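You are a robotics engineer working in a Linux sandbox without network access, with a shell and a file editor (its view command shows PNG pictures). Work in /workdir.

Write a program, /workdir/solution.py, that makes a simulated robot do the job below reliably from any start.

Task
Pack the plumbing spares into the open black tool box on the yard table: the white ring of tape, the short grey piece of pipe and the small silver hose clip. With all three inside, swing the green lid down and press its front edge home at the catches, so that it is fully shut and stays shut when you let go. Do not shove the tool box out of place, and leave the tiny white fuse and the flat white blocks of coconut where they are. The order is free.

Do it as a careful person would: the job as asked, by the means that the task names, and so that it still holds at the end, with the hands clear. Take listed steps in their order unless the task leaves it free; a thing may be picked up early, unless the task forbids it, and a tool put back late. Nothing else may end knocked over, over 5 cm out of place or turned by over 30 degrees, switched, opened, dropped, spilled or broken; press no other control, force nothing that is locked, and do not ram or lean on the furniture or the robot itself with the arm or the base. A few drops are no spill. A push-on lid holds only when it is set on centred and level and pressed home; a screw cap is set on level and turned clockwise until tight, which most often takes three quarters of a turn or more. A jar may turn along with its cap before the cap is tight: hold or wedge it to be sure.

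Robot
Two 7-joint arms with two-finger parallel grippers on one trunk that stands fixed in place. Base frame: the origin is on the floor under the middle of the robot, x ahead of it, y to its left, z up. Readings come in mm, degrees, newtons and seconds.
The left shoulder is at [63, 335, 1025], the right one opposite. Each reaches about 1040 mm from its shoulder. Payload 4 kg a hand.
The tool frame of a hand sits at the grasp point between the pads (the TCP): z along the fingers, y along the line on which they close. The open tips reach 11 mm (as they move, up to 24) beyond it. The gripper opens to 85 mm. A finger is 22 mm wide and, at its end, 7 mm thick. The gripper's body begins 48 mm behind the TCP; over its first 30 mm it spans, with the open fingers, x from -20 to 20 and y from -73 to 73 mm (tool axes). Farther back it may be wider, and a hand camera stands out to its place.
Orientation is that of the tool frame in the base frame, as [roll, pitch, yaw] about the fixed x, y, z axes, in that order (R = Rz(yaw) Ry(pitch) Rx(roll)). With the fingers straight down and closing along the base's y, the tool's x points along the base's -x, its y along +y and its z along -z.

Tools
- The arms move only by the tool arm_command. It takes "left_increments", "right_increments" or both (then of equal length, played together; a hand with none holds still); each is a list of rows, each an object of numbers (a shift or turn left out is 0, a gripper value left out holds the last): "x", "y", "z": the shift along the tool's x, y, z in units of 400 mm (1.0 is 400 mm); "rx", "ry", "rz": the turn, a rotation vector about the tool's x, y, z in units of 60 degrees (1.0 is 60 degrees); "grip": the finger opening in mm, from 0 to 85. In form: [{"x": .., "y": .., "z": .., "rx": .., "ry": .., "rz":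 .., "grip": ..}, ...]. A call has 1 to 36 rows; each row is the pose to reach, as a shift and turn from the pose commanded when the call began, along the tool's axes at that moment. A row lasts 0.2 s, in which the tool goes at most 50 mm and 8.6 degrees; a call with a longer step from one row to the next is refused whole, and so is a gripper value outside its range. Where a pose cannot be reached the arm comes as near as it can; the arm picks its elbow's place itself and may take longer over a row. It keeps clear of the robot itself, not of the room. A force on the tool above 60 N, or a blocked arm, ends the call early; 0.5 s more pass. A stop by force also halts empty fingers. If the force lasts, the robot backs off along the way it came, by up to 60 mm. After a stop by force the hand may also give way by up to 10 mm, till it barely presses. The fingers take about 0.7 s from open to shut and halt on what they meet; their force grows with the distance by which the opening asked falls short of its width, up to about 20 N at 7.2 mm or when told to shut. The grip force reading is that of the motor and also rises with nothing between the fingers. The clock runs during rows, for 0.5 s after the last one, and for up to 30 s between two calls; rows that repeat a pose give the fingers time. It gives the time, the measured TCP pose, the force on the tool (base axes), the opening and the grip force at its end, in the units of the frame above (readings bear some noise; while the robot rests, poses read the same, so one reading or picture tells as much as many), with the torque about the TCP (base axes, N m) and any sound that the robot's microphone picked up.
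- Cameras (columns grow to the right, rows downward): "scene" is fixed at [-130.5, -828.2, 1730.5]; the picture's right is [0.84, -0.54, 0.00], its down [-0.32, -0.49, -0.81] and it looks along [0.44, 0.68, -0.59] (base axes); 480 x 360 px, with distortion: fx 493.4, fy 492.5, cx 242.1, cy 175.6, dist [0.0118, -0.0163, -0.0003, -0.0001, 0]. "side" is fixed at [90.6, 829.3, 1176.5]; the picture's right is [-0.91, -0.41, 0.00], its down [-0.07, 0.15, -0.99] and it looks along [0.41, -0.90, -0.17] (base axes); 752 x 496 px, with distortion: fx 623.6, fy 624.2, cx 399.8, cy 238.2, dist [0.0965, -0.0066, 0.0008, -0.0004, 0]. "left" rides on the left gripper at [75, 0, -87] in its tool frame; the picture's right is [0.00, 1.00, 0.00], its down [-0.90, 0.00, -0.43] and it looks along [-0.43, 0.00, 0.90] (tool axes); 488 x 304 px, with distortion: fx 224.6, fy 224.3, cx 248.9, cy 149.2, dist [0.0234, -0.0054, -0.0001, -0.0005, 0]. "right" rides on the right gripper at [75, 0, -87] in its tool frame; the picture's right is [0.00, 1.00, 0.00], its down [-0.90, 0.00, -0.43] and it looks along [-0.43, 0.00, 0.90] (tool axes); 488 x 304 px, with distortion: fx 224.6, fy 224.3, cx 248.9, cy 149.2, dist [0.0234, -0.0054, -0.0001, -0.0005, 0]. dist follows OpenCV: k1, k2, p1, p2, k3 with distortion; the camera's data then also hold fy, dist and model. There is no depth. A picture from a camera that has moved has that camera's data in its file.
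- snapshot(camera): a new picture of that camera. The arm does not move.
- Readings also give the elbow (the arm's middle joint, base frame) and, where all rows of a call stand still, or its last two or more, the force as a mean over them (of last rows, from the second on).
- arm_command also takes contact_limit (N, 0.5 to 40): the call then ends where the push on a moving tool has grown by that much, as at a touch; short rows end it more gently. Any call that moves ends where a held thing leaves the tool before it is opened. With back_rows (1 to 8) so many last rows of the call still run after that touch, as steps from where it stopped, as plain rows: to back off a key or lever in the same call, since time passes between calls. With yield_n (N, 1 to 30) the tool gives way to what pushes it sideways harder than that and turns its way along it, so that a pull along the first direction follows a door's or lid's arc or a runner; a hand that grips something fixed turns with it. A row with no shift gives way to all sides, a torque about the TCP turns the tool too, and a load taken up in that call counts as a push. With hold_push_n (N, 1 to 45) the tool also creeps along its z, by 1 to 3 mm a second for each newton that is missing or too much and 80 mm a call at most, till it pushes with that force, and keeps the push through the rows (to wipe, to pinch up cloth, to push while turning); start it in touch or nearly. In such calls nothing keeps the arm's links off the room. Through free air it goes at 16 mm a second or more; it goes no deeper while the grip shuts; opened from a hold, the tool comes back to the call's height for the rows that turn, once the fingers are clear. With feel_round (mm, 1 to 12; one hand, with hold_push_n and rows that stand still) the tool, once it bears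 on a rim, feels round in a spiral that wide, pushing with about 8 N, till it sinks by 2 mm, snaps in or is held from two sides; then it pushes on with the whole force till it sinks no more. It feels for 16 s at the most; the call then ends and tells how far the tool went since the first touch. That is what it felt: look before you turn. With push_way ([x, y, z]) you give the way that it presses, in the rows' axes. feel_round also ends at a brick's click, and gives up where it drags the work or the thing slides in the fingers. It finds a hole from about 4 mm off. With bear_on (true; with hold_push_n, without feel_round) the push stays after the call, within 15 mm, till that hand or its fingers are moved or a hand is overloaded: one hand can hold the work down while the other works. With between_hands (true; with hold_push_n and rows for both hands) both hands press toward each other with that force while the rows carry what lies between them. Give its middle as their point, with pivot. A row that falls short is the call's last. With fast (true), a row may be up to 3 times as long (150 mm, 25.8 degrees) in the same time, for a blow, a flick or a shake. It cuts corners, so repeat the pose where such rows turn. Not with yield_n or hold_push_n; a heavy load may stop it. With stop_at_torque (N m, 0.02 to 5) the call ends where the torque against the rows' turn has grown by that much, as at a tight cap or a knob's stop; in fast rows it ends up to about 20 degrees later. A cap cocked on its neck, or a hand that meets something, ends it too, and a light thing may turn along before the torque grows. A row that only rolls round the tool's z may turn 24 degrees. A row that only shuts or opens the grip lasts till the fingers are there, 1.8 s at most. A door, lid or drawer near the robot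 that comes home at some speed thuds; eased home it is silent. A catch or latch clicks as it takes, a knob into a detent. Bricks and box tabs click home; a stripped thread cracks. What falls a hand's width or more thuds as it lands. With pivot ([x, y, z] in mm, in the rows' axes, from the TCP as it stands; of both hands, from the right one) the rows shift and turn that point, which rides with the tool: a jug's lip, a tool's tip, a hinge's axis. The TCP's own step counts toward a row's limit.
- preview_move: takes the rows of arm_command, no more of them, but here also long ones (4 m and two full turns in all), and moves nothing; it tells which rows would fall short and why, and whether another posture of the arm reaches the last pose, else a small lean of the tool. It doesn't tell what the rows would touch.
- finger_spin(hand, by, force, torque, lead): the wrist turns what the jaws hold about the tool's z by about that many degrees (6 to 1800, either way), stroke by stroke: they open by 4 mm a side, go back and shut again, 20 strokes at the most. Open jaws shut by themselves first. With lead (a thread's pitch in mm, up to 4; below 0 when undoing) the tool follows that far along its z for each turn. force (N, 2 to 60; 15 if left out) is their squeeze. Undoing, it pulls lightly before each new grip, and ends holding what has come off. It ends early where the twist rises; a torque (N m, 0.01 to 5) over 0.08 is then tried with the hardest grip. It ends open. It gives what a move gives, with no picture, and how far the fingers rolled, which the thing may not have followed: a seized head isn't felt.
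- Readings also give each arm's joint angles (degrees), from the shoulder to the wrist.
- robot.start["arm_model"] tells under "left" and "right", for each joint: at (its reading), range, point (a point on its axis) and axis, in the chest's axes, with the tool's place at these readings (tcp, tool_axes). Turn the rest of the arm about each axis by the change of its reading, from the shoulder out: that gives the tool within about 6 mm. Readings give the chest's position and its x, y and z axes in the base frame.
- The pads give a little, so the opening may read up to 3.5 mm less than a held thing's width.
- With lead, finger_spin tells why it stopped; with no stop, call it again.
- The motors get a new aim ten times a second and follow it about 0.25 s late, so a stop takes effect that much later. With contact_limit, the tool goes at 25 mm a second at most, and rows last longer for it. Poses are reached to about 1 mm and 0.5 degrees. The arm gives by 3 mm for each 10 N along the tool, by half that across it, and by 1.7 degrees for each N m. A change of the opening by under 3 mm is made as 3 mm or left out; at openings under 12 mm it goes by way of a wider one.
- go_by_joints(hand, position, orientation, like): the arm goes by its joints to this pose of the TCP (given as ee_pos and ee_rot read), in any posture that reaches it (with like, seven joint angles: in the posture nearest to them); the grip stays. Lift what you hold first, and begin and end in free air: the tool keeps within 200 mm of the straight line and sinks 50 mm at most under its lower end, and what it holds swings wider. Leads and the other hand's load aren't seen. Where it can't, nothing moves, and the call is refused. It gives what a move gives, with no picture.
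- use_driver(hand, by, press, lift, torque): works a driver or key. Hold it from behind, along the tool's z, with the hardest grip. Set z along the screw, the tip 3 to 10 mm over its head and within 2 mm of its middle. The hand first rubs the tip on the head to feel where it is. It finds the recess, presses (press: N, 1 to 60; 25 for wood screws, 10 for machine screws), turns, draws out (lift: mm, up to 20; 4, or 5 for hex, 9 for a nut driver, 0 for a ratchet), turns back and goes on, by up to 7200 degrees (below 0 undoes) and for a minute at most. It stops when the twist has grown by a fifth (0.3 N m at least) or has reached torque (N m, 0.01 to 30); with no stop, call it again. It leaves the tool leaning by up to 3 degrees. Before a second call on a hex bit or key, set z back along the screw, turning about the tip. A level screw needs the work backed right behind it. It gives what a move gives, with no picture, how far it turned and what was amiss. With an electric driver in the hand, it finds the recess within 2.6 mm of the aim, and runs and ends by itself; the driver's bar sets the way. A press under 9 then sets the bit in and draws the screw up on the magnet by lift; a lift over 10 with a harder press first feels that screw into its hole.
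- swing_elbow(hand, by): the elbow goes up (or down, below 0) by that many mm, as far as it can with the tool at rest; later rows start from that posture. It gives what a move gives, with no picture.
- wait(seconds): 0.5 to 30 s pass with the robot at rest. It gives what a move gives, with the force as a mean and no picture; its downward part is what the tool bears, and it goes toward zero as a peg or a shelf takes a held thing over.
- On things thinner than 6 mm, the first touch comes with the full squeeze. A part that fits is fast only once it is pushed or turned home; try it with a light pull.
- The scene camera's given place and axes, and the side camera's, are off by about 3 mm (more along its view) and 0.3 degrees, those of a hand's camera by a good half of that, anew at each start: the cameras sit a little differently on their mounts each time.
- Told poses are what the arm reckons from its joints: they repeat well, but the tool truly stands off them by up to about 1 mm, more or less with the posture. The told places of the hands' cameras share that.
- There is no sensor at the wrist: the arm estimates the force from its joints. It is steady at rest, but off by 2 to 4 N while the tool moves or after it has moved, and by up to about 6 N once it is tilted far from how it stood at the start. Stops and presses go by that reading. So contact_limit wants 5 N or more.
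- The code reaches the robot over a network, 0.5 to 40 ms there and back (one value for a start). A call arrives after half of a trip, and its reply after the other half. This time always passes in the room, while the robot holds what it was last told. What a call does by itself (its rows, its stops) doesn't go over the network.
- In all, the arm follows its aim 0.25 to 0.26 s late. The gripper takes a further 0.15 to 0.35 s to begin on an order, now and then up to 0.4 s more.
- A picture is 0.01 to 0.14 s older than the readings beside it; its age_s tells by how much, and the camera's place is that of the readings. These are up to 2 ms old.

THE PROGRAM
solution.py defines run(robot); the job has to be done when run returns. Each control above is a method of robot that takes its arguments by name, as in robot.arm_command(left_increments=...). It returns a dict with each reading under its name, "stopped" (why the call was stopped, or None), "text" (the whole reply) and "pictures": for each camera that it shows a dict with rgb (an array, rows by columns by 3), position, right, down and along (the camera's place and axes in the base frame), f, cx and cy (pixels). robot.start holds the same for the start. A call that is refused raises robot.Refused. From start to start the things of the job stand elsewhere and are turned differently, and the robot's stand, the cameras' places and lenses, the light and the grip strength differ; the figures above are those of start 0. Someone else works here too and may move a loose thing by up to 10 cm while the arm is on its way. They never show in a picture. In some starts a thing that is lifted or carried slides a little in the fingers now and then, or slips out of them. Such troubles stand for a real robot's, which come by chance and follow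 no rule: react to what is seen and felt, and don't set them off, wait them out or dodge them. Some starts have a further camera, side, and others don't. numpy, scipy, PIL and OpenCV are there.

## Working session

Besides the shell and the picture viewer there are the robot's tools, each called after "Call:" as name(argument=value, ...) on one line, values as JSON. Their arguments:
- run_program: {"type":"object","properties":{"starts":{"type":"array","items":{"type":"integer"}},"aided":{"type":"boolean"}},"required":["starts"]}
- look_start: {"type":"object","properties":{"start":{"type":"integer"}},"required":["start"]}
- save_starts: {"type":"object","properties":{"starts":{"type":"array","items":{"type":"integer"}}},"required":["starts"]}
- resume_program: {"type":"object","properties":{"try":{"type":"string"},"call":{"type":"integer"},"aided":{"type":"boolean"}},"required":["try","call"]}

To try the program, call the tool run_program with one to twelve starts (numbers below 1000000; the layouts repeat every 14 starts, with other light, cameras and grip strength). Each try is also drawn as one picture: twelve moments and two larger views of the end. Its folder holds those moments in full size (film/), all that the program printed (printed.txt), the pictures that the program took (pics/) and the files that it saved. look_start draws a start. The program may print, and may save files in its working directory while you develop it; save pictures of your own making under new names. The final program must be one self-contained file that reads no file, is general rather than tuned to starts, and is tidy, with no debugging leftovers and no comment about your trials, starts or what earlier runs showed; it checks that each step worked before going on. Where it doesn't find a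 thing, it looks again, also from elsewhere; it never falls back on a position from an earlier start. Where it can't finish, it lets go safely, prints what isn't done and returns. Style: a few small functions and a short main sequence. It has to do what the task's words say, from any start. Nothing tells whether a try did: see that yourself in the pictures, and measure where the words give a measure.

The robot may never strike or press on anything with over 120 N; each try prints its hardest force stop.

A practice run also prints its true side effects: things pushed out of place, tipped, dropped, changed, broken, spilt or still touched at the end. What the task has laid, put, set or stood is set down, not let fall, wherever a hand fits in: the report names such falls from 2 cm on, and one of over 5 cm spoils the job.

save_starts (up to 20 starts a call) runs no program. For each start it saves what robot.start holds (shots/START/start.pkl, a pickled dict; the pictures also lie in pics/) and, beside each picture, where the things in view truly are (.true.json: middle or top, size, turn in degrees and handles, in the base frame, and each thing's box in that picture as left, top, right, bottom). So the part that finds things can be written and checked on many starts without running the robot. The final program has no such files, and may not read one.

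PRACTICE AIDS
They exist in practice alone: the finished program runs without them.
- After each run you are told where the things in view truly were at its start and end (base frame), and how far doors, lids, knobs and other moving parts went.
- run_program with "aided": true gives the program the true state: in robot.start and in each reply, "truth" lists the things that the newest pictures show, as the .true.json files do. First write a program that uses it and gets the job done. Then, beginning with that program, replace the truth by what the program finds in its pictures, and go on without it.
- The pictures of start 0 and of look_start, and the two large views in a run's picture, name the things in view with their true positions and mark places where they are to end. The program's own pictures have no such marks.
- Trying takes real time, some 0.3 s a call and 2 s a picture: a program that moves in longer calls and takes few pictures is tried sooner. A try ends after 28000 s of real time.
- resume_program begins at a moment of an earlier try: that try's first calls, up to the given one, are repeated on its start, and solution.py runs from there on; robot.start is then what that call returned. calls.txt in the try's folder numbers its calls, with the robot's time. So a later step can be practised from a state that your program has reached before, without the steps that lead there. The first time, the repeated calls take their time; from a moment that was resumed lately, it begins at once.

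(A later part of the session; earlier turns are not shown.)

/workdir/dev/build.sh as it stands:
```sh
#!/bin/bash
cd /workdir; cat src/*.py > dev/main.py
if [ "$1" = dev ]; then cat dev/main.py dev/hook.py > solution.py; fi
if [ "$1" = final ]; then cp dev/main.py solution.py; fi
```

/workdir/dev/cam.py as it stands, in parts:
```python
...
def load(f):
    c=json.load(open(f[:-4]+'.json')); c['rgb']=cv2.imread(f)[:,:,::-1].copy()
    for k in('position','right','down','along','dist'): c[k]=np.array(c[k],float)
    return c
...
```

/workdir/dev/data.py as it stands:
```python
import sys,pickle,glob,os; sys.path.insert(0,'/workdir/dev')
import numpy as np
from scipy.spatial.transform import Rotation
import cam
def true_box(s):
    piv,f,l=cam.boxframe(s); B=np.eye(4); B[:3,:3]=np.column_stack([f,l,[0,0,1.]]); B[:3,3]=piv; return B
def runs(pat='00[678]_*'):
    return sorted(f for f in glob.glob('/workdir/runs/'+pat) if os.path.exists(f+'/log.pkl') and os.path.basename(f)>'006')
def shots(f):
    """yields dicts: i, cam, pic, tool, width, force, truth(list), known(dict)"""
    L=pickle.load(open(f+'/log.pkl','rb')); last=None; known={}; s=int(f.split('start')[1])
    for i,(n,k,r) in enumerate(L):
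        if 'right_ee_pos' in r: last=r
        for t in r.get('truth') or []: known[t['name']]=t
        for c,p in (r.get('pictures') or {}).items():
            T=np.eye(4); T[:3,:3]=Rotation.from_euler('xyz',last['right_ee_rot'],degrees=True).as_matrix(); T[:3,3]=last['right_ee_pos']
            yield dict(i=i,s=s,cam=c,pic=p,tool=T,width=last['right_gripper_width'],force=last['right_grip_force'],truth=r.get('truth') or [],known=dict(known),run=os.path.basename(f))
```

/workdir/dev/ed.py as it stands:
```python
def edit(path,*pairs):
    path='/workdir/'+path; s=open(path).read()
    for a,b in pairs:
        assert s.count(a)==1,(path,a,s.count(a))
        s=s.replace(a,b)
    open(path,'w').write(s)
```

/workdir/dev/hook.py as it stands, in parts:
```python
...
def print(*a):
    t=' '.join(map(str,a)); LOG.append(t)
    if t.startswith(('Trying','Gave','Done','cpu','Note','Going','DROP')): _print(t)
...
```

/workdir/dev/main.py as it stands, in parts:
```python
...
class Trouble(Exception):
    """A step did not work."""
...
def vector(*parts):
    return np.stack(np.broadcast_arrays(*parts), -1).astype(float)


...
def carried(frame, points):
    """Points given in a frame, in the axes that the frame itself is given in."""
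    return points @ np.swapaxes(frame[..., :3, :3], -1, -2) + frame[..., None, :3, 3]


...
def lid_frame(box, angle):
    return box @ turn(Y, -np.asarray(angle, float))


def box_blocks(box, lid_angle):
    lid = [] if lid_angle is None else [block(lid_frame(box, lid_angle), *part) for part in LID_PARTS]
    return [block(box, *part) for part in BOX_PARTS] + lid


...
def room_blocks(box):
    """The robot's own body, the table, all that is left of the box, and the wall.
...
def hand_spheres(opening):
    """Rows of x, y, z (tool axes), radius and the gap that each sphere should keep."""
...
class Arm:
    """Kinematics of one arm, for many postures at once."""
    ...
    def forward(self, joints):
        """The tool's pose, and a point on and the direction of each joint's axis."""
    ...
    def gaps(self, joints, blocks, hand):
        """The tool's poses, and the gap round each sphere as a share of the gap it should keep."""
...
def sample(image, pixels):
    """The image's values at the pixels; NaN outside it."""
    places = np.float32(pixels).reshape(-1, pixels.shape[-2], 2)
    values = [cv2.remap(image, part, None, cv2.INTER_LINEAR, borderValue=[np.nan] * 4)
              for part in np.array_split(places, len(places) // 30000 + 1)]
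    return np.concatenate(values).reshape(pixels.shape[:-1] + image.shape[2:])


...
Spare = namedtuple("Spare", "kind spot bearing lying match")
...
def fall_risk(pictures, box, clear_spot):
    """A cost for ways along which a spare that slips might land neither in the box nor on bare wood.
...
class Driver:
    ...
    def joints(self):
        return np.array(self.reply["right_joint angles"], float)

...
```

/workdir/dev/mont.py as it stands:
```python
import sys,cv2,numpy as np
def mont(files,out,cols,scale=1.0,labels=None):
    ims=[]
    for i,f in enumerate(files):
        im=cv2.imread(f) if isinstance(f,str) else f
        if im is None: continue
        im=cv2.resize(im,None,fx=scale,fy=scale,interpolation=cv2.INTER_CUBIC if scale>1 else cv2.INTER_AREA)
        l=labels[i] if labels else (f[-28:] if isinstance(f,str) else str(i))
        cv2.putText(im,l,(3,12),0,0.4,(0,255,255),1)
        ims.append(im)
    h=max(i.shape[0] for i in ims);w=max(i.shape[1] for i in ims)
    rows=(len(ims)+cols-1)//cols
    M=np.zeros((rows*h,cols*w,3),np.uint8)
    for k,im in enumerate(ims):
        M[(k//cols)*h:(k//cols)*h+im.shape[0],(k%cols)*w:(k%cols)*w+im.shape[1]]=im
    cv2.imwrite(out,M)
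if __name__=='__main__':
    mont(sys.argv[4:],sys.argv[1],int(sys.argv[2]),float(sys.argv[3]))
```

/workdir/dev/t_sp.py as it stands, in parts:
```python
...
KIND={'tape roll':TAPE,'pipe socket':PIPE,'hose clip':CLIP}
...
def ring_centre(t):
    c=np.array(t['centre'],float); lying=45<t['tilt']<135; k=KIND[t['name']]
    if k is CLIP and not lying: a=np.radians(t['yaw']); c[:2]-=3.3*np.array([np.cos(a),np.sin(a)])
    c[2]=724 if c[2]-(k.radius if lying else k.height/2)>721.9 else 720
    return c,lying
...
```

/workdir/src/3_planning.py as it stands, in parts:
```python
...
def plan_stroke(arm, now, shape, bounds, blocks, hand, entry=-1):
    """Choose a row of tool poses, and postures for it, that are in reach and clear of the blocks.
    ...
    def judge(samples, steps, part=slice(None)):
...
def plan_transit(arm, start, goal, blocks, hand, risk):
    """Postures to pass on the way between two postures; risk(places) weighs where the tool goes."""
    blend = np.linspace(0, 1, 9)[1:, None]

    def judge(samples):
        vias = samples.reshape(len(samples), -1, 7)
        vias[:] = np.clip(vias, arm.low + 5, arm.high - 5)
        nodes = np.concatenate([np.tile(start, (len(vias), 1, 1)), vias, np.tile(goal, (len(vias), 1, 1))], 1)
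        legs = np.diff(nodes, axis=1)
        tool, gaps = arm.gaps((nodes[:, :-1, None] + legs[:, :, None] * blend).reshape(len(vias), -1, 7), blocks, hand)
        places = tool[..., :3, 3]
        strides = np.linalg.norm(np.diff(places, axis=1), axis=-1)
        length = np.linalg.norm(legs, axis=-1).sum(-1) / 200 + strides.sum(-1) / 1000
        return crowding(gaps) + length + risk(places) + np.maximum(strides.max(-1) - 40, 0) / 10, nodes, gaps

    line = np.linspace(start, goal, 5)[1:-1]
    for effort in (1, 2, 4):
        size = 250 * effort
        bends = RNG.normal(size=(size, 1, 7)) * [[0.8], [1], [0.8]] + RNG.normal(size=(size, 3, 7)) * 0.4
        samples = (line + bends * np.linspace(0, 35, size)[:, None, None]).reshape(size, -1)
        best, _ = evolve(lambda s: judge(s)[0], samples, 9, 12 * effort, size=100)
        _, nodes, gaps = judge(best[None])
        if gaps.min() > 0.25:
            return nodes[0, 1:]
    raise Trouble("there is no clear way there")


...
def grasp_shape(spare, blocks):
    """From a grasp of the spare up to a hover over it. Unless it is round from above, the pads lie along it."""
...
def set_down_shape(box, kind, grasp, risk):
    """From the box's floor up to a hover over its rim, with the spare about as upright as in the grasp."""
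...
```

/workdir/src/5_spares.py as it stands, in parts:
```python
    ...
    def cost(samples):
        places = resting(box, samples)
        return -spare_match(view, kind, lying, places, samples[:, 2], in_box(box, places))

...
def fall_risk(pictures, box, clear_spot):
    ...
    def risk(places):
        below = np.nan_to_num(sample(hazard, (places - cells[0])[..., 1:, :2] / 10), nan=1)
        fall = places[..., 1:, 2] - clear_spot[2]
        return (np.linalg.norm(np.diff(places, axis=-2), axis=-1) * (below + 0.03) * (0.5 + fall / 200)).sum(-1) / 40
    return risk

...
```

```bash
cd /workdir/dev; cat t_plan.py | head -40; cat > t_route.py <<'E'
from t_sp import *
import pickle
ims=[];lab=[]; seen=set()
for f in runs('01[23]*')+runs('015_start42'):
    s=int(f.split('start')[1])%14
    if s in seen: continue
    seen.add(s)
    L=pickle.load(open(f+'/log.pkl','rb')); start=L[0][2]; arm=Arm(start,'right')
    S=[x for x in shots(f) if x['cam'] in('left','right')]; box=true_box(s)
    near=carried(box,vector([0,206],0,0))[:,0].min(); cs=vector(near-140,carried(box,vector([106],0,0))[0,1],720)
    risk=fall_risk([x['pic'] for x in S[:4]],box,cs)
    hz=[c.cell_contents for c in risk.__closure__ if getattr(c.cell_contents,'shape',0)==(100,100)][0]
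    im=cv2.resize(cv2.cvtColor(np.uint8(230-hz*200),cv2.COLOR_GRAY2BGR),None,fx=4,fy=4)
    P=lambda p:np.int32((p[...,:2]+(0,500))/2.5)
    cv2.polylines(im,[P(carried(box,vector([0,206,206,0],[-200,-200,200,200],0)))],True,(0,0,255))
    cv2.polylines(im,[P(carried(lid_frame(box,105),vector([0,206,206,0],[-200,-200,200,200],[0,55,55,0])))],True,(0,155,0))
    blocks=room_blocks(box)+box_blocks(box,105); now=np.array(start['right_joint angles']); out=[]
    for name,kind in KIND.items():
        t=S[3]['known'][name]; c,ly=ring_centre(t); sp=Spare(kind,c,t['yaw'],False,1); op=2*kind.radius+18; hand=hand_spheres(op)
        g=plan_stroke(arm,now,*grasp_shape(sp,box_blocks(box,105)),blocks,hand)
        d=plan_stroke(arm,g.joints[-1],*set_down_shape(box,kind,g.poses[0],risk),blocks,hand)
        laden=np.r_[hand,[(0,0,12,kind.radius+6,15)]]
        nodes=np.r_[g.joints[-1:],plan_transit(arm,g.joints[-1],d.joints[-1],blocks,laden,risk)]
        tr=arm.forward(np.concatenate([np.linspace(a,b,10) for a,b in zip(nodes,nodes[1:])]))[0][:,:3,3]
        tr=np.r_[g.poses[:,:3,3],tr,d.poses[::-1,:3,3]]; now=d.joints[-1]
        for a,b in zip(tr,tr[1:]):
            h=np.clip((a[2]-720)/400,0,1); cv2.line(im,tuple(map(int,P(a))),tuple(map(int,P(b))),(int(255*(1-h)),0,int(255*h)),2)
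        out.append('%.1f/%.1f/%.0f'%(risk(tr[None])[0],d.cost,tr[:,2].max()-720))
    print(s,out,flush=True); ims.append(im[80:340,60:360].copy()); lab.append(str(s))
mont(ims,'/workdir/view/a.png',5,1,lab)
E
OMP_NUM_THREADS=1 timeout 550 python t_route.py
```

```text
import sys,time; sys.path.insert(0,'/workdir/dev')
from main import *
import cam,pickle
np.set_printoptions(precision=0,suppress=True,linewidth=200)
def desc(arm,st,blocks,hand,i=0):
    P=st.poses[i]; _,g=arm.gaps(st.joints,blocks,hand)
    return f'c={st.cost:5.1f} gap hand {g[:,:-12].min():.2f} arm {g[:,-12:].min():.2f} p={P[:3,3]} tilt={np.degrees(np.arccos(-P[2,2])):.0f} hd={np.degrees(np.arctan2(P[1,2],P[0,2])):.0f} q={st.joints[i]}'
for s in map(int,sys.argv[1:]):
    d=pickle.load(open(f'shots/{s}/start.pkl','rb')); arm=Arm(d,'right'); now=np.array(d['right_joint angles'])
    piv,f,l=cam.boxframe(s); box=pose(np.column_stack([f,l,Z]),piv); T=cam.truth(s)
    B=room_blocks(box)+box_blocks(box,105); taken=[]
    print('==',s,'near' if f[0]>0 else 'far',piv)
    for n,k in(('pipe socket',PIPE),('hose clip',CLIP)):
        t=time.time()
        try:
            spot=np.array(T[n]['centre'][:2]+[720.]); H=hand_spheres(2*k.radius+16)
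            g=plan_stroke(arm,now,*grasp_shape(spot,2*k.radius),B,H); print(' grasp',desc(arm,g,B,H))
            p=plan_stroke(arm,g.joints[-1],*set_down_shape(box,g.poses[0],k,taken),B,H); print(' place',desc(arm,p,B,H),'tip',int(np.degrees(np.arccos(min(1,p.poses[0][2,:3]@g.poses[0][2,:3])))),carried(np.linalg.inv(box),p.poses[:1,:3,3])[0]); taken.append(p.poses[0][:3,3])
            t1=time.time(); w=plan_transit(arm,g.joints[-1],p.joints[-1],B,H,lambda p:0); print('   via',*arm.forward(w)[0][:,:3,3],'%.1f %.1f'%(t1-t,time.time()-t1))
        except Trouble as e: print(' FAIL',n,e)
    try:
        t=time.time(); B=room_blocks(box)+box_blocks(box,None); H=hand_spheres(FORK)
        w=plan_stroke(arm,now,*swing_shape(box),B,H,0); print(' swing',desc(arm,w,B,H,3)); print('      ',desc(arm,w,B,H,-3),'%.1f'%(time.time()-t))
        B=room_blocks(box)+box_blocks(box,0); H=hand_spheres(0)
        for v in(-CATCH,CATCH):
            w=plan_stroke(arm,w.joints[-1],*press_shape(box,v),B,H); print(' press',desc(arm,w,B,H))
    except Trouble as e: print(' FAIL',e)
1 ['1.9/1.3/204', '0.7/0.6/208', '1.2/1.3/206']
2 ['4.1/1.8/442', '3.9/1.3/386', '3.8/1.4/509']
3 ['3.6/1.5/469', '2.9/1.4/386', '4.2/1.1/436']
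5 ['4.5/1.9/473', '2.6/1.1/456', '2.4/0.8/427']
6 ['1.1/1.0/204', '1.4/1.2/206', '0.7/0.7/207']
7 ['4.0/2.1/402', '3.1/2.1/376', '3.9/1.4/207']
8 ['3.5/4.2/400', '7.7/5.0/359', '3.6/5.7/391']
10 ['1.2/1.3/214', '1.4/1.5/206', '1.6/2.1/207']
11 ['1.4/0.8/208', '1.2/1.2/206', '0.9/1.0/206']
13 ['1.9/1.4/206', '0.8/1.0/212', '0.9/1.0/207']
12 ['1.7/1.3/215', '0.7/0.8/206', '0.6/0.8/207']
9 ['4.7/2.4/316', '3.1/1.7/384', '3.1/1.8/404']
0 ['5.2/1.9/399', '6.8/1.9/385', '4.0/1.5/463']
```

View /workdir/view/a.png

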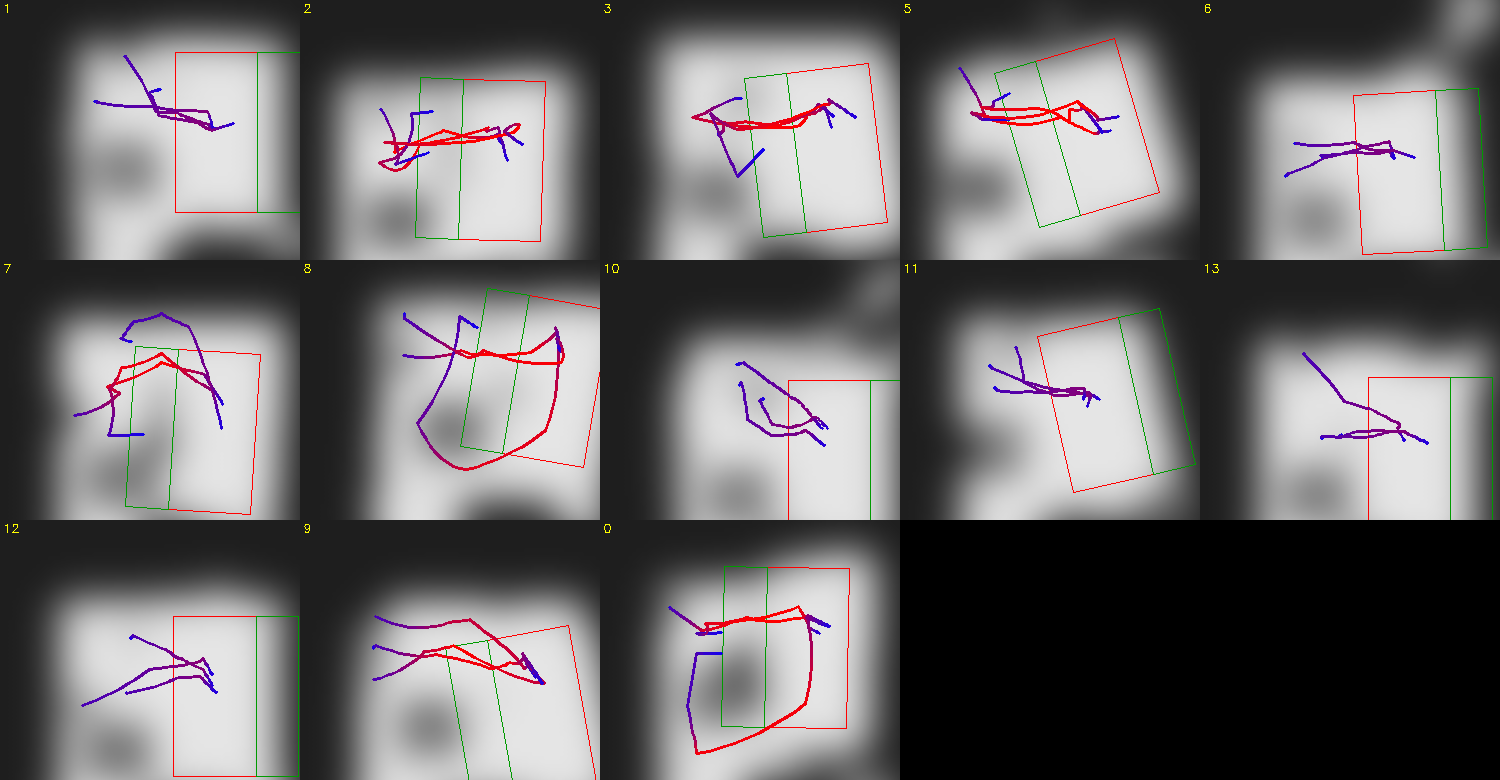

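```bash
cd /workdir/dev; python - <<'E'
from ed import edit
edit('src/3_planning.py',
('''    line = np.linspace(start, goal, 5)[1:-1]
    for effort in (1, 2, 4):
''','''    line, ways = np.linspace(start, goal, 5)[1:-1], {}
    for effort in (1, 2, 3, 4):
'''),
('''        _, nodes, gaps = judge(best[None])
        if gaps.min() > 0.25:
            return nodes[0, 1:]
    raise Trouble("there is no clear way there")
''','''        cost, nodes, gaps = judge(best[None])
        if gaps.min() > 0.25:
            ways[cost[0]] = nodes[0, 1:]
        if ways and min(ways) < 2 + 1.5 * effort:
            break
    if not ways:
        raise Trouble("there is no clear way there")
    return ways[min(ways)]
'''))
edit('src/5_spares.py',("(below + 0.03)","(below + 0.05)"))
edit('dev/t_route.py',("        nodes=np.r_[g","        t0=time.process_time(); nodes=np.r_[g"),("out.append('%.1f/%.1f/%.0f'%(","out.append('%.1fs %.1f/%.1f/%.0f'%(time.process_time()-t0,"))
E
bash build.sh none; OMP_NUM_THREADS=1 timeout 550 python t_route.py
```

```text
1 ['0.5s 2.2/1.5/203', '0.5s 1.0/0.7/207', '0.4s 1.4/1.5/207']
2 ['1.2s 4.5/2.0/395', '2.4s 4.1/1.6/380', '2.5s 3.9/1.6/379']
3 ['1.2s 4.2/1.4/407', '1.2s 3.6/1.6/386', '2.5s 4.6/1.2/401']
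5 ['1.2s 4.9/2.2/412', '1.2s 3.1/1.1/405', '1.2s 2.7/1.0/380']
6 ['0.4s 1.5/1.1/204', '0.4s 1.7/1.5/206', '0.4s 0.9/0.9/206']
7 ['1.2s 4.5/2.3/395', '2.5s 3.9/2.3/396', '1.2s 3.5/1.5/207']
8 ['1.2s 4.3/4.3/397', '1.2s 3.7/5.1/383', '1.4s 4.0/6.0/380']
10 ['0.4s 1.5/1.3/210', '0.4s 1.8/1.7/207', '0.4s 2.0/2.1/207']
11 ['0.4s 1.8/1.0/203', '0.4s 1.5/1.4/205', '0.4s 1.2/1.2/207']
13 ['0.4s 2.3/1.7/206', '0.4s 1.0/1.1/206', '0.4s 1.1/1.2/206']
12 ['0.4s 2.1/1.6/205', '0.4s 1.0/1.1/206', '0.4s 0.9/1.2/206']
9 ['1.4s 4.6/2.6/389', '0.4s 3.7/2.0/378', '1.3s 3.7/2.5/390']
0 ['2.7s 5.7/2.2/391', '2.6s 4.7/2.1/379', '2.7s 4.2/1.6/389']
```

View /workdir/view/a.png

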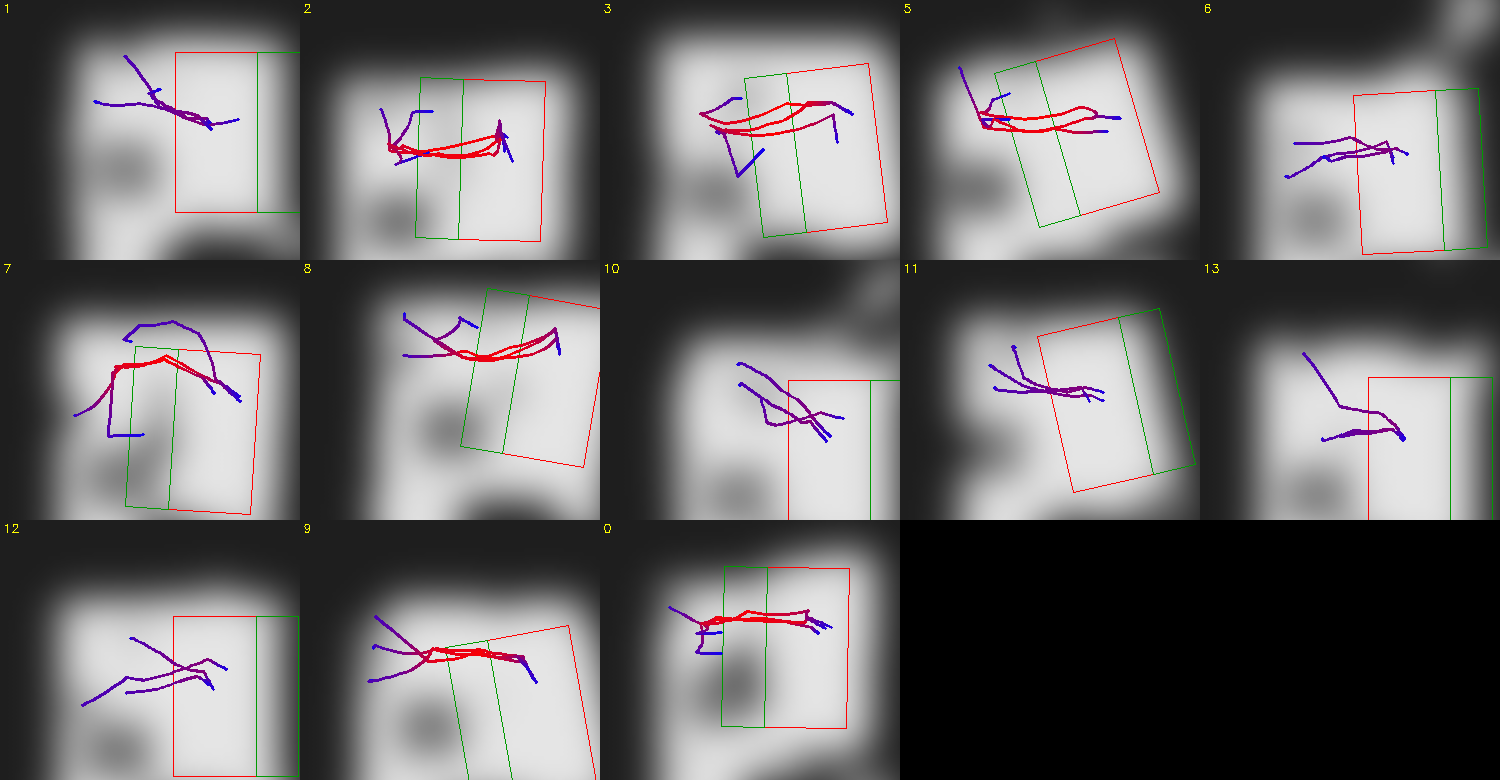

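```bash
cd /workdir/dev; python - <<'E'
from ed import edit
edit('src/5_spares.py',
('''        below = np.nan_to_num(sample(hazard, (places - cells[0])[..., 1:, :2] / 10), nan=1)
        fall = places[..., 1:, 2] - clear_spot[2]
        return (np.linalg.norm(np.diff(places, axis=-2), axis=-1) * (below + 0.05) * (0.5 + fall / 200)).sum(-1) / 40
''','''        below = np.nan_to_num(sample(hazard, (places - cells[0])[:, 1:, :2] / 10), nan=1)
        strides, falls = np.linalg.norm(np.diff(places, axis=1), axis=-1), places[:, 1:, 2] - clear_spot[2]
        return (strides * (0.05 + 0.7 * below + 2 * below ** 2) * (0.5 + falls / 200)).sum(-1) / 40
'''))
E
echo 2 > inject; bash build.sh dev; cat summ.py
```

```text
import json,glob,pickle,sys
for s in map(int,sys.argv[1:]):
    d=pickle.load(open(f'shots/{s}/start.pkl','rb'))
    T={}
    for f in glob.glob(f'shots/{s}/pics/*.true.json'):
        for t in json.load(open(f))['things']:
            T[(t['name'],tuple(t['centre']))]=t
    print('==',s,list(d['pictures']),d['left_ee_pos'],d['right_ee_pos'],d['chest position'])
    for k in sorted(T):
        t=T[k]
        print('   ',t['name'],t['centre'],t.get('size',''),t.get('yaw',''),t.get('tilt',''),t.get('pivot',''),t.get('now',''),t.get('axis',''),t.get('handles',''))
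```

Call:
run_program(starts=[44,45,46,47,48,49], aided=true)

```text
start 44: the program ran to its end; ended at 849 s after 456 calls; force stops 0; side effects: tape roll was dropped, not set down; picture: runs/016_start44/film.png
truly, at the start (base frame, mm): tape roll middle [352.0, -26.0, 726.0], turned -103.0 degrees; tool box middle [658.0, 102.0, 781.0], turned 92.0 degrees; pipe socket middle [487.0, -21.0, 735.0], turned -169.0 degrees; hose clip middle [477.0, 83.0, 724.0], turned 69.0 degrees; tool box lid middle [484.0, 96.0, 937.0], turned to 105.0 degrees (shut 0.0, open 105.0); grating roller middle [555.0, 500.0, 905.0], turned to 0.0 degrees (shut 0.0, open 360.0); coconut piece middle [430.0, 209.0, 728.0], turned -164.0 degrees; coconut piece middle [350.0, 209.0, 728.0], turned 167.0 degrees; coconut piece middle [430.0, 279.0, 728.0], turned -173.0 degrees; coconut piece middle [350.0, 279.0, 728.0], turned -167.0 degrees
truly, at the end (base frame, mm): tape roll middle [586.0, 98.0, 746.0], turned 66.0 degrees; tool box middle [658.0, 102.0, 781.0], turned 92.0 degrees; pipe socket middle [666.0, 62.0, 737.0], turned 127.0 degrees; hose clip middle [707.0, 26.0, 728.0], turned -16.0 degrees; tool box lid middle [484.0, 96.0, 937.0], turned to 105.0 degrees (shut 0.0, open 105.0); grating roller middle [555.0, 500.0, 905.0], turned to 0.0 degrees (shut 0.0, open 360.0); coconut piece middle [430.0, 209.0, 728.0], turned -164.0 degrees; coconut piece middle [430.0, 279.0, 728.0], turned -173.0 degrees
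truly, parts that move: tool box lid turns from 0 (shut) to 105 (open) degrees: 105 at the start, 105 to 105 on the way, 105 at the end; grating roller turns from 0 (shut) to 360 (open) degrees: 0 at the start, 0 to 0 on the way, 0 at the end; grater switch turns from 0 (shut) to 50 (open) degrees: -0 at the start, -0 to -0 on the way, -0 at the end
DROP tape [ 583.1   65.9 1094.9]
Trying again: the arm was stopped on its way: the held thing left the tool.
Going on, though the tape was not found.
Trying again: the arm was stopped on its way: stopped (right hand): the held thing left the tool; the commanded pose is now the measured one.
DROP pipe [379.9 170.4 841.4]
Trying again: the pipe did not get down into the box.
DROP pipe [389.1 109.5 842.6]
Trying again: the hose clip did not get down into the box.
DROP hose clip [333.7 128.4 840.2]
Trying again: the hose clip did not get down into the box.
Gave up, as not all spares are in the box. Not done: packing the tape, shutting the lid.
cpu 172 s, robot 849 s

start 45: the program ran to its end; ended at 2228 s after 1239 calls; force stops 0; side effects: pipe socket on the floor; hose clip was dropped, not set down; hose clip was let fall 15 cm into its place; picture: runs/016_start45/film.png
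truly, at the start (base frame, mm): tape roll middle [504.0, -54.0, 726.0], turned -162.0 degrees; tool box middle [746.0, 71.0, 781.0], turned 83.0 degrees; pipe socket middle [448.0, 34.0, 735.0], turned 4.0 degrees; hose clip middle [560.0, 72.0, 724.0], turned 129.0 degrees; tool box lid middle [573.0, 91.0, 937.0], turned to 105.0 degrees (shut 0.0, open 105.0); coconut piece middle [400.0, 216.0, 728.0], turned -167.0 degrees; cartridge fuse middle [370.0, 316.0, 725.0], turned 180.0 degrees
truly, at the end (base frame, mm): tape roll middle [730.0, -6.0, 730.0], turned -144.0 degrees; tool box middle [747.0, 71.0, 781.0], turned 83.0 degrees; pipe socket middle [878.0, 424.0, 13.0], turned -83.0 degrees; hose clip middle [728.0, -6.0, 739.0], turned 176.0 degrees; tool box lid middle [573.0, 92.0, 937.0], turned to 105.0 degrees (shut 0.0, open 105.0); coconut piece middle [400.0, 146.0, 728.0], turned 167.0 degrees; coconut piece middle [400.0, 216.0, 728.0], turned -167.0 degrees; coconut piece middle [480.0, 146.0, 728.0], turned -164.0 degrees; coconut piece middle [480.0, 216.0, 728.0], turned -173.0 degrees; cartridge fuse middle [370.0, 316.0, 725.0], turned 180.0 degrees; coconut bowl middle [588.0, 400.0, 768.0], turned 180.0 degrees; grater switch middle [531.0, 545.0, 806.0], turned to -0.0 degrees (shut 0.0, open 50.0)
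truly, parts that move: tool box lid turns from 0 (shut) to 105 (open) degrees: 105 at the start, 105 to 105 on the way, 105 at the end; grater switch turns from 0 (shut) to 50 (open) degrees: -0 at the start, -0 to -0 on the way, -0 at the end
DROP tape [738.1 -48.3 928. ]
Trying again: the arm was stopped on its way: the held thing left the tool.
DROP tape [724.2 -31.1 903.9]
Trying again: the arm was stopped on its way: the held thing left the tool.
Trying again: the arm was stopped on its way: stopped (right hand): the held thing left the tool; the commanded pose is now the measured one.
Going on, though the pipe was not found.
DROP hose clip [726.6 -22.  927.2]
Trying again: the arm was stopped on its way: the held thing left the tool.
Trying again: the hose clip lies where the fingers cannot get at it.
Trying again: the hose clip is not where it seemed to be.
Trying again: the hose clip is not where it seemed to be.
Trying again: the hose clip lies where the fingers cannot get at it.
Trying again: the hose clip is not where it seemed to be.
Trying again: the hose clip lies where the fingers cannot get at it.
Trying again: the hose clip lies where the fingers cannot get at it.
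Trying again: the hose clip is not where it seemed to be.
Trying again: the hose clip is no longer under the fingers.
Trying again: the hose clip is not where it seemed to be.
Trying again: the hose clip is no longer under the fingers.
Going on, though the hose clip could not be brought into the box.
Gave up, as not all spares are in the box. Not done: packing the pipe, packing the hose clip, shutting the lid.
cpu 518 s, robot 2228 s

start 46: the program ran to its end; ended at 506 s after 229 calls; force stops 0; side effects: none; picture: runs/016_start46/film.png
truly, at the start (base frame, mm): tape roll middle [351.0, 28.0, 726.0], turned -178.0 degrees; tool box middle [679.0, 131.0, 781.0], turned 113.0 degrees; pipe socket middle [448.0, 96.0, 735.0], turned -19.0 degrees; hose clip middle [463.0, 5.0, 724.0], turned 18.0 degrees; tool box lid middle [519.0, 62.0, 937.0], turned to 105.0 degrees (shut 0.0, open 105.0)
truly, at the end (base frame, mm): tape roll middle [723.0, 37.0, 730.0], turned 133.0 degrees; tool box middle [680.0, 130.0, 781.0], turned 113.0 degrees; pipe socket middle [700.0, 213.0, 737.0], turned 47.0 degrees; hose clip middle [709.0, 103.0, 728.0], turned -84.0 degrees; tool box lid middle [681.0, 131.0, 887.0], turned to -0.0 degrees (shut 0.0, open 105.0); coconut bowl middle [588.0, 500.0, 768.0], turned 180.0 degrees; coconut piece middle [438.0, 250.0, 728.0], turned -173.0 degrees; coconut piece middle [438.0, 180.0, 728.0], turned -164.0 degrees
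truly, parts that move: tool box lid turns from 0 (shut) to 105 (open) degrees: 105 at the start, -0 to 105 on the way, -0 at the end; grater switch turns from 0 (shut) to 50 (open) degrees: -0 at the start, -0 to -0 on the way, -0 at the end
DROP tape [400.3  75.  841.4]
Trying again: the pipe did not get down into the box.
DROP pipe [392.9  71.9 840.6]
Trying again: the pipe did not get down into the box.
DROP pipe [ 663.9   64.7 1025.9]
Trying again: the arm was stopped on its way: the held thing left the tool.
Trying again: the pipe lies where the fingers cannot get at it.
Trying again: the pipe lies where the fingers cannot get at it.
Trying again: the pipe lies where the fingers cannot get at it.
Trying again: the pipe lies where the fingers cannot get at it.
Trying again: the pipe lies where the fingers cannot get at it.
Trying again: the pipe lies where the fingers cannot get at it.
Trying again: the pipe lies where the fingers cannot get at it.
Trying again: the pipe lies where the fingers cannot get at it.
Trying again: the pipe lies where the fingers cannot get at it.
Note: the pipe is in the box, but it may have fallen there.
Done: all three spares are in the box, and its lid is latched.
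cpu 173 s, robot 506 s

start 47: the program ran to its end; ended at 459 s after 260 calls; force stops 0; side effects: none; picture: runs/016_start47/film.png
truly, at the start (base frame, mm): tape roll middle [299.0, -130.0, 726.0], turned -167.0 degrees; tool box middle [647.0, 17.0, 781.0], turned 74.0 degrees; pipe socket middle [427.0, -67.0, 735.0], turned 177.0 degrees; hose clip middle [426.0, 3.0, 724.0], turned 91.0 degrees; tool box lid middle [479.0, 65.0, 937.0], turned to 105.0 degrees (shut 0.0, open 105.0); grating roller middle [555.0, 450.0, 905.0], turned to 0.0 degrees (shut 0.0, open 360.0); coconut piece middle [392.0, 200.0, 728.0], turned -173.0 degrees; coconut piece middle [392.0, 130.0, 728.0], turned -164.0 degrees
truly, at the end (base frame, mm): tape roll middle [647.0, 3.0, 730.0], turned -172.0 degrees; tool box middle [647.0, 16.0, 781.0], turned 74.0 degrees; pipe socket middle [611.0, -43.0, 739.0], turned 136.0 degrees; hose clip middle [696.0, -40.0, 728.0], turned -19.0 degrees; tool box lid middle [648.0, 16.0, 887.0], turned to -0.0 degrees (shut 0.0, open 105.0); grating roller middle [555.0, 450.0, 905.0], turned to 0.0 degrees (shut 0.0, open 360.0)
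truly, parts that move: tool box lid turns from 0 (shut) to 105 (open) degrees: 105 at the start, -0 to 105 on the way, -0 at the end; grating roller turns from 0 (shut) to 360 (open) degrees: 0 at the start, 0 to 0 on the way, 0 at the end
Trying again: the tape is no longer under the fingers.
DROP tape [377.1 -50.  841.7]
Trying again: the pipe did not get down into the box.
DROP pipe [601.1 -29.4 925.9]
Trying again: the arm was stopped on its way: the held thing left the tool.
DROP pipe [354.   -0.1 842. ]
Trying again: the hose clip did not get down into the box.
DROP hose clip [350.  -14.4 840.9]
Trying again: the hose clip did not get down into the box.
DROP hose clip [347.1 -11.4 974.9]
Trying again: the arm was stopped on its way: the held thing left the tool.
Done: all three spares are in the box, and its lid is latched.
cpu 60 s, robot 460 s

start 48: the program ran to its end; ended at 862 s after 491 calls; force stops 0; side effects: none; picture: runs/016_start48/film.png
truly, at the start (base frame, mm): tape roll middle [387.0, 59.0, 726.0], turned -70.0 degrees; tool box middle [645.0, 132.0, 781.0], turned -93.0 degrees; pipe socket middle [363.0, 141.0, 735.0], turned 86.0 degrees; hose clip middle [455.0, 90.0, 724.0], turned -151.0 degrees; tool box lid middle [819.0, 121.0, 937.0], turned to 105.0 degrees (shut 0.0, open 105.0)
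truly, at the end (base frame, mm): tape roll middle [645.0, 107.0, 730.0], turned -109.0 degrees; tool box middle [645.0, 132.0, 781.0], turned -93.0 degrees; pipe socket middle [689.0, 80.0, 737.0], turned -125.0 degrees; hose clip middle [653.0, 165.0, 736.0], turned -152.0 degrees; tool box lid middle [644.0, 132.0, 887.0], turned to -0.0 degrees (shut 0.0, open 105.0); grating roller middle [605.0, 500.0, 905.0], turned to 0.0 degrees (shut 0.0, open 360.0); coconut piece middle [480.0, 210.0, 728.0], turned -164.0 degrees; coconut piece middle [480.0, 280.0, 728.0], turned -173.0 degrees; coconut piece middle [400.0, 210.0, 728.0], turned 167.0 degrees; coconut piece middle [401.0, 282.0, 728.0], turned -167.0 degrees; cartridge fuse middle [370.0, 380.0, 725.0], turned 180.0 degrees; coconut bowl middle [588.0, 500.0, 768.0], turned 180.0 degrees
truly, parts that move: tool box lid turns from 0 (shut) to 105 (open) degrees: 105 at the start, -0 to 105 on the way, -0 at the end; grating roller turns from 0 (shut) to 360 (open) degrees: 0 at the start, 0 to 0 on the way, 0 at the end; grater switch turns from 0 (shut) to 50 (open) degrees: -0 at the start, -0 to -0 on the way, -0 at the end
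Trying again: the arm was stopped on its way: stopped (right hand): the held thing left the tool; the commanded pose is now the measured one.
Trying again: the pipe is no longer under the fingers.
DROP tape [345.9 209.2 840.1]
Trying again: the pipe did not get down into the box.
Trying again: the pipe is no longer under the fingers.
Trying again: the fingers did not reach the ground beside the pipe.
Trying again: the fingers did not reach the ground beside the pipe.
Trying again: the pipe is no longer under the fingers.
DROP pipe [533.   69.7 905.8]
Trying again: the arm was stopped on its way: the held thing left the tool.
Trying again: there is no clear way there.
DROP pipe [479.1 102.2 841.2]
Trying again: the hose clip did not get down into the box.
DROP hose clip [618.1 124.3 925.9]
Trying again: the arm was stopped on its way: the held thing left the tool.
Trying again: the fingers missed the hose clip.
Trying again: the fingers missed the hose clip.
Trying again: the hose clip is no longer under the fingers.
Trying again: the fingers missed the hose clip.
Trying again: the hose clip is not where it seemed to be.
Done: all three spares are in the box, and its lid is latched.
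cpu 124 s, robot 862 s

start 49: the program ran to its end; ended at 1535 s after 905 calls; force stops 0; side effects: pipe socket is still touched; tape roll was dropped, not set down; picture: runs/016_start49/film.png
truly, at the start (base frame, mm): tape roll middle [337.0, 88.0, 726.0], turned 85.0 degrees; tool box middle [689.0, 130.0, 781.0], turned 94.0 degrees; pipe socket middle [515.0, 137.0, 735.0], turned 99.0 degrees; hose clip middle [477.0, -95.0, 724.0], turned -165.0 degrees; tool box lid middle [515.0, 119.0, 937.0], turned to 105.0 degrees (shut 0.0, open 105.0)
truly, at the end (base frame, mm): tape roll middle [557.0, -7.0, 852.0], turned 3.0 degrees; tool box middle [687.0, 130.0, 781.0], turned 93.0 degrees; pipe socket middle [475.0, -152.0, 899.0], turned 176.0 degrees; hose clip middle [477.0, -95.0, 724.0], turned -165.0 degrees; tool box lid middle [512.0, 122.0, 937.0], turned to 105.0 degrees (shut 0.0, open 105.0); coconut piece middle [480.0, 202.0, 728.0], turned -164.0 degrees; coconut piece middle [400.0, 202.0, 728.0], turned 167.0 degrees; coconut piece middle [480.0, 272.0, 728.0], turned -173.0 degrees; coconut piece middle [400.0, 272.0, 728.0], turned -167.0 degrees
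truly, parts that move: tool box lid turns from 0 (shut) to 105 (open) degrees: 105 at the start, 105 to 105 on the way, 105 at the end; grater switch turns from 0 (shut) to 50 (open) degrees: -0 at the start, -0 to -0 on the way, -0 at the end; grating roller turns from 0 (shut) to 360 (open) degrees: 0 at the start, 0 to 0 on the way, 0 at the end
Trying again: the tape is no longer under the fingers.
Trying again: the tape did not get down into the box.
DROP tape [ 563.4  -20.  1116.4]
Trying again: the arm was stopped on its way: the held thing left the tool.
Going on, though the tape was not found.
Trying again: the arm was stopped on its way: stopped (right hand): the held thing left the tool; the commanded pose is now the measured one.
DROP pipe [676.9  11.3 925.9]
Trying again: the arm was stopped on its way: the held thing left the tool.
DROP pipe [694.8  50.6 924.7]
Trying again: the arm was stopped on its way: the held thing left the tool.
Going on, though the pipe was not found.
Trying again: the hose clip is no longer under the fingers.
Trying again: the hose clip is no longer under the fingers.
Trying again: the hose clip is no longer under the fingers.
Trying again: the hose clip is no longer under the fingers.
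Trying again: the hose clip is no longer under the fingers.
Trying again: the hose clip is no longer under the fingers.
Trying again: the hose clip is no longer under the fingers.
Trying again: the hose clip is no longer under the fingers.
Trying again: the hose clip is no longer under the fingers.
Trying again: the hose clip is no longer under the fingers.
Trying again: the hose clip is no longer under the fingers.
Trying again: the hose clip is no longer under the fingers.
Going on, though the hose clip could not be brought into the box.
Gave up, as not all spares are in the box. Not done: packing the tape, packing the pipe, packing the hose clip, shutting the lid.
cpu 309 s, robot 1534 s
```

```bash
cd /workdir/runs; for s in 44 45 48 49; do echo == $s; grep -n -B6 -A4 "commanded pose is now\|did not get down" 016_start$s/dev.txt | grep -v "^--" | cut -c1-190 | grep -B6 -A4 "commanded pose is now" | head -24; done; head -40 016_start49/dev.txt | cut -c1-200
```

```text
== 44
91-Going on, though the tape was not found.
92-[314]   see p 0.86 (488,-19) e2 | h 0.64 (476,83) e3
93-    plan cost 5.1 4s n6
94-[320]   see p 0.84 (489,-19) e2 | h 0.61 (476,82) e2
95-[322]   low p 0.80 (486,-20) e2
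96-[326] picked w 27.6 z 719.9 tilt 29
97:  [327] 608s go_by [417.8, 6.2, 892.7] F [-1.0, 0.0, 1.5] w 0.0 JOINT DEV 19 {'stopped': 'stopped (right hand): the held thing left the tool; the commanded pose is now the measured one', 
98:Trying again: the arm was stopped on its way: stopped (right hand): the held thing left the tool; the commanded pose is now the measured one.
99-[334]   see pL 0.81 (391,134) e2 | h 0.66 (476,82) e2
100-[340]   see pL 0.79 (391,135) e2
101-[342]   low pL 0.75 (391,135) e2
102-DROP pipe [379.9 170.4 841.4]
== 45
22-[77] picked w 46.5 z 720.1 tilt 7
23-[92]   see t 0.94 (732,-9) e1
24-[97]   see p 0.81 (447,32) e2 | h 0.55 (561,68) e2
25-[103]   see p 0.86 (448,33) e1
26-[105]   low p 0.87 (449,32) e2
27-[109] picked w 28.1 z 720.1 tilt 4
28:  [110] 195s go_by [450.0, 10.3, 952.4] F [0.1, 0.1, 0.0] w 0.0  {'stopped': 'stopped (right hand): the held thing left the tool; the commanded pose is now the measured one', 'heard': 'th
29:Trying again: the arm was stopped on its way: stopped (right hand): the held thing left the tool; the commanded pose is now the measured one.
30-  [111] 198s wait [450.0, 10.5, 952.3] F [0.1, 0.0, -0.1] w 0.0  {'heard': 'thud, thud, thud'}
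31-[117]   see h 0.55 (565,69) e3
32-[122]   see h 0.60 (563,69) e1
33-[127]   see 
== 48
3-[11] refit [-0.2  0.1  1.3  0. ]
4-[11]   see t 0.83 (386,57) e3 | pL 0.53 (474,-208) e367 | h 0.76 (460,90) e3
5-[16]   see t 0.78 (386,59) e1 | p 0.73 (361,142) e3 | h 0.58 (461,90) e4
6-[22]   see t 0.91 (387,59) e0 | p 0.81 (363,143) e2 | h 0.62 (458,91) e0
7-[24]   low t 0.78 (389,59) e2
8-[28] picked w 46.7 z 719.6 tilt 1
9:  [29] 49s go_by [425.2, 56.6, 849.2] F [-1.0, -0.2, -0.5] w 32.3  {'stopped': 'stopped (right hand): the held thing left the tool; the commanded pose is now the measured one', 'heard': 't
10:Trying again: the arm was stopped on its way: stopped (right hand): the held thing left the tool; the commanded pose is now the measured one.
11-[36]   see t 0.79 (405,58) e1 | p 0.80 (361,142) e2 | h 0.74 (460,93) e2
12-[42]   see t 0.90 (406,59) e1 | p 0.80 (362,143) e2 | h 0.60 (458,91) e0
13-[44]   low t 0.68 (408,60) e3
14-[48] picked w 44.5 z 719.6 tilt 1
== 49
8-[32]   see t 0.94 (339,86) e3
9-[34]   low t -0.62 (338,83) e90
10-Trying again: the tape is no longer under the fingers.
11-[42]   see t 0.94 (409,22) e4 | h 0.43 (376,346) e452
12-[48]   see t 0.94 (410,23) e4
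13-[50]   low t 0.86 (408,23) e3
14:  [54] 76s arm_c [406.1, 23.2, 808.6] F [-1.3, -1.6, -1.1] w 35.7  {'stopped': 'stopped in row 5 (right hand): the held thing left the tool; the commanded pose is now the measured one'}
15-[55] picked w 0.0 z 719.4 tilt 0
16:Trying again: the tape did not get down into the box.
17-[62]   see t 0.94 (410,22) e3 | p 0.65 (514,132) e5 | h 0.53 (481,-98) e4
18-[68]   see t 0.93 (411,21) e4 | h 0.49 (420,-210) e130
--
98-Going on, though the tape was not found.
99-[362]   see p 0.85 (517,134) e3 | h 0.56 (481,-98) e4
100-    plan cost 5.3 6s n6
101-[368]   see p 0.80 (517,134) e4
102-[370]   low p 0.78 (519,135) e5
103-[374] picked w 27.7 z 719.4 tilt 30
104:  [375] 676s go_by [435.9, 76.2, 933.6] F [-0.4, -1.5, -1.2] w 0.0  {'stopped': 'stopped (right hand): the held thing left the tool; the commanded pose is now the measured one', 'heard':
105:Trying again: the arm was stopped on its way: stopped (right hand): the held thing left the tool; the commanded pose is now the measured one.
106-[382]   see p 0.83 (442,69) e4 | h 0.55 (482,-100) e7
107-[388]   see p 0.85 (442,70) e4 | h 0.45 (411,-164) e98
108-[390]   low p 0.82 (442,70) e4
109-[394] picked w 25.8 z 719.4 tilt 7
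search_box 1.85 [ 3.7 -1.3 -1.8 -0.1]
[6] refit [ 1.6 -2.8 -0.9 -0.5]
[11] refit [ 1.6 -2.8 -0.9 -0.5]
[11]   see t 0.57 (337,84) e4 | p 0.82 (517,133) e4 | h 0.56 (481,-99) e5
[16]   see p 0.83 (517,134) e4 | h 0.50 (481,-100) e6
[21]   see p 0.84 (517,134) e3 | h 0.48 (481,-100) e6
[26]   see t 0.81 (338,85) e3 | h 0.48 (372,372) e478
[32]   see t 0.94 (339,86) e3
[34]   low t -0.62 (338,83) e90
Trying again: the tape is no longer under the fingers.
[42]   see t 0.94 (409,22) e4 | h 0.43 (376,346) e452
[48]   see t 0.94 (410,23) e4
[50]   low t 0.86 (408,23) e3
  [54] 76s arm_c [406.1, 23.2, 808.6] F [-1.3, -1.6, -1.1] w 35.7  {'stopped': 'stopped in row 5 (right hand): the held thing left the tool; the commanded pose is now the measured one'}
[55] picked w 0.0 z 719.4 tilt 0
Trying again: the tape did not get down into the box.
[62]   see t 0.94 (410,22) e3 | p 0.65 (514,132) e5 | h 0.53 (481,-98) e4
[68]   see t 0.93 (411,21) e4 | h 0.49 (420,-210) e130
[70]   low t 0.91 (411,23) e3
[74] picked w 47.9 z 719.4 tilt 1
  [78] 116s arm_c [563.4, -20.0, 1116.4] F [-0.6, -1.1, 0.3] w 73.0  {'heard': 'thud'}
DROP tape [ 563.4  -20.  1116.4]
Trying again: the arm was stopped on its way: the held thing left the tool.
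[86]   see p 0.76 (516,135) e2 | h 0.88 (480,-96) e2
[91]   see p 0.76 (517,137) e2 | h 0.75 (482,-97) e3
[96]   see 
[101]   see p 0.83 (517,135) e3 | h 0.58 (481,-98) e4
[106]   see p 0.77 (517,135) e3 | h 0.70 (483,-98) e5
[111]   see 
[116]   see p 0.85 (517,134) e3 | h 0.59 (480,-100) e6
[121]   see 
[126]   see p 0.84 (517,134) e3 | h 0.51 (481,-100) e6
[131]   see 
[136]   see 
[141]   see h 0.50 (478,-99) e5
    plan cost 7.3 2s n1
[146]   see 
[151]   see h 0.50 (372,371) e478
[156]   see p 0.84 (517,133) e4
[161]   see 
```

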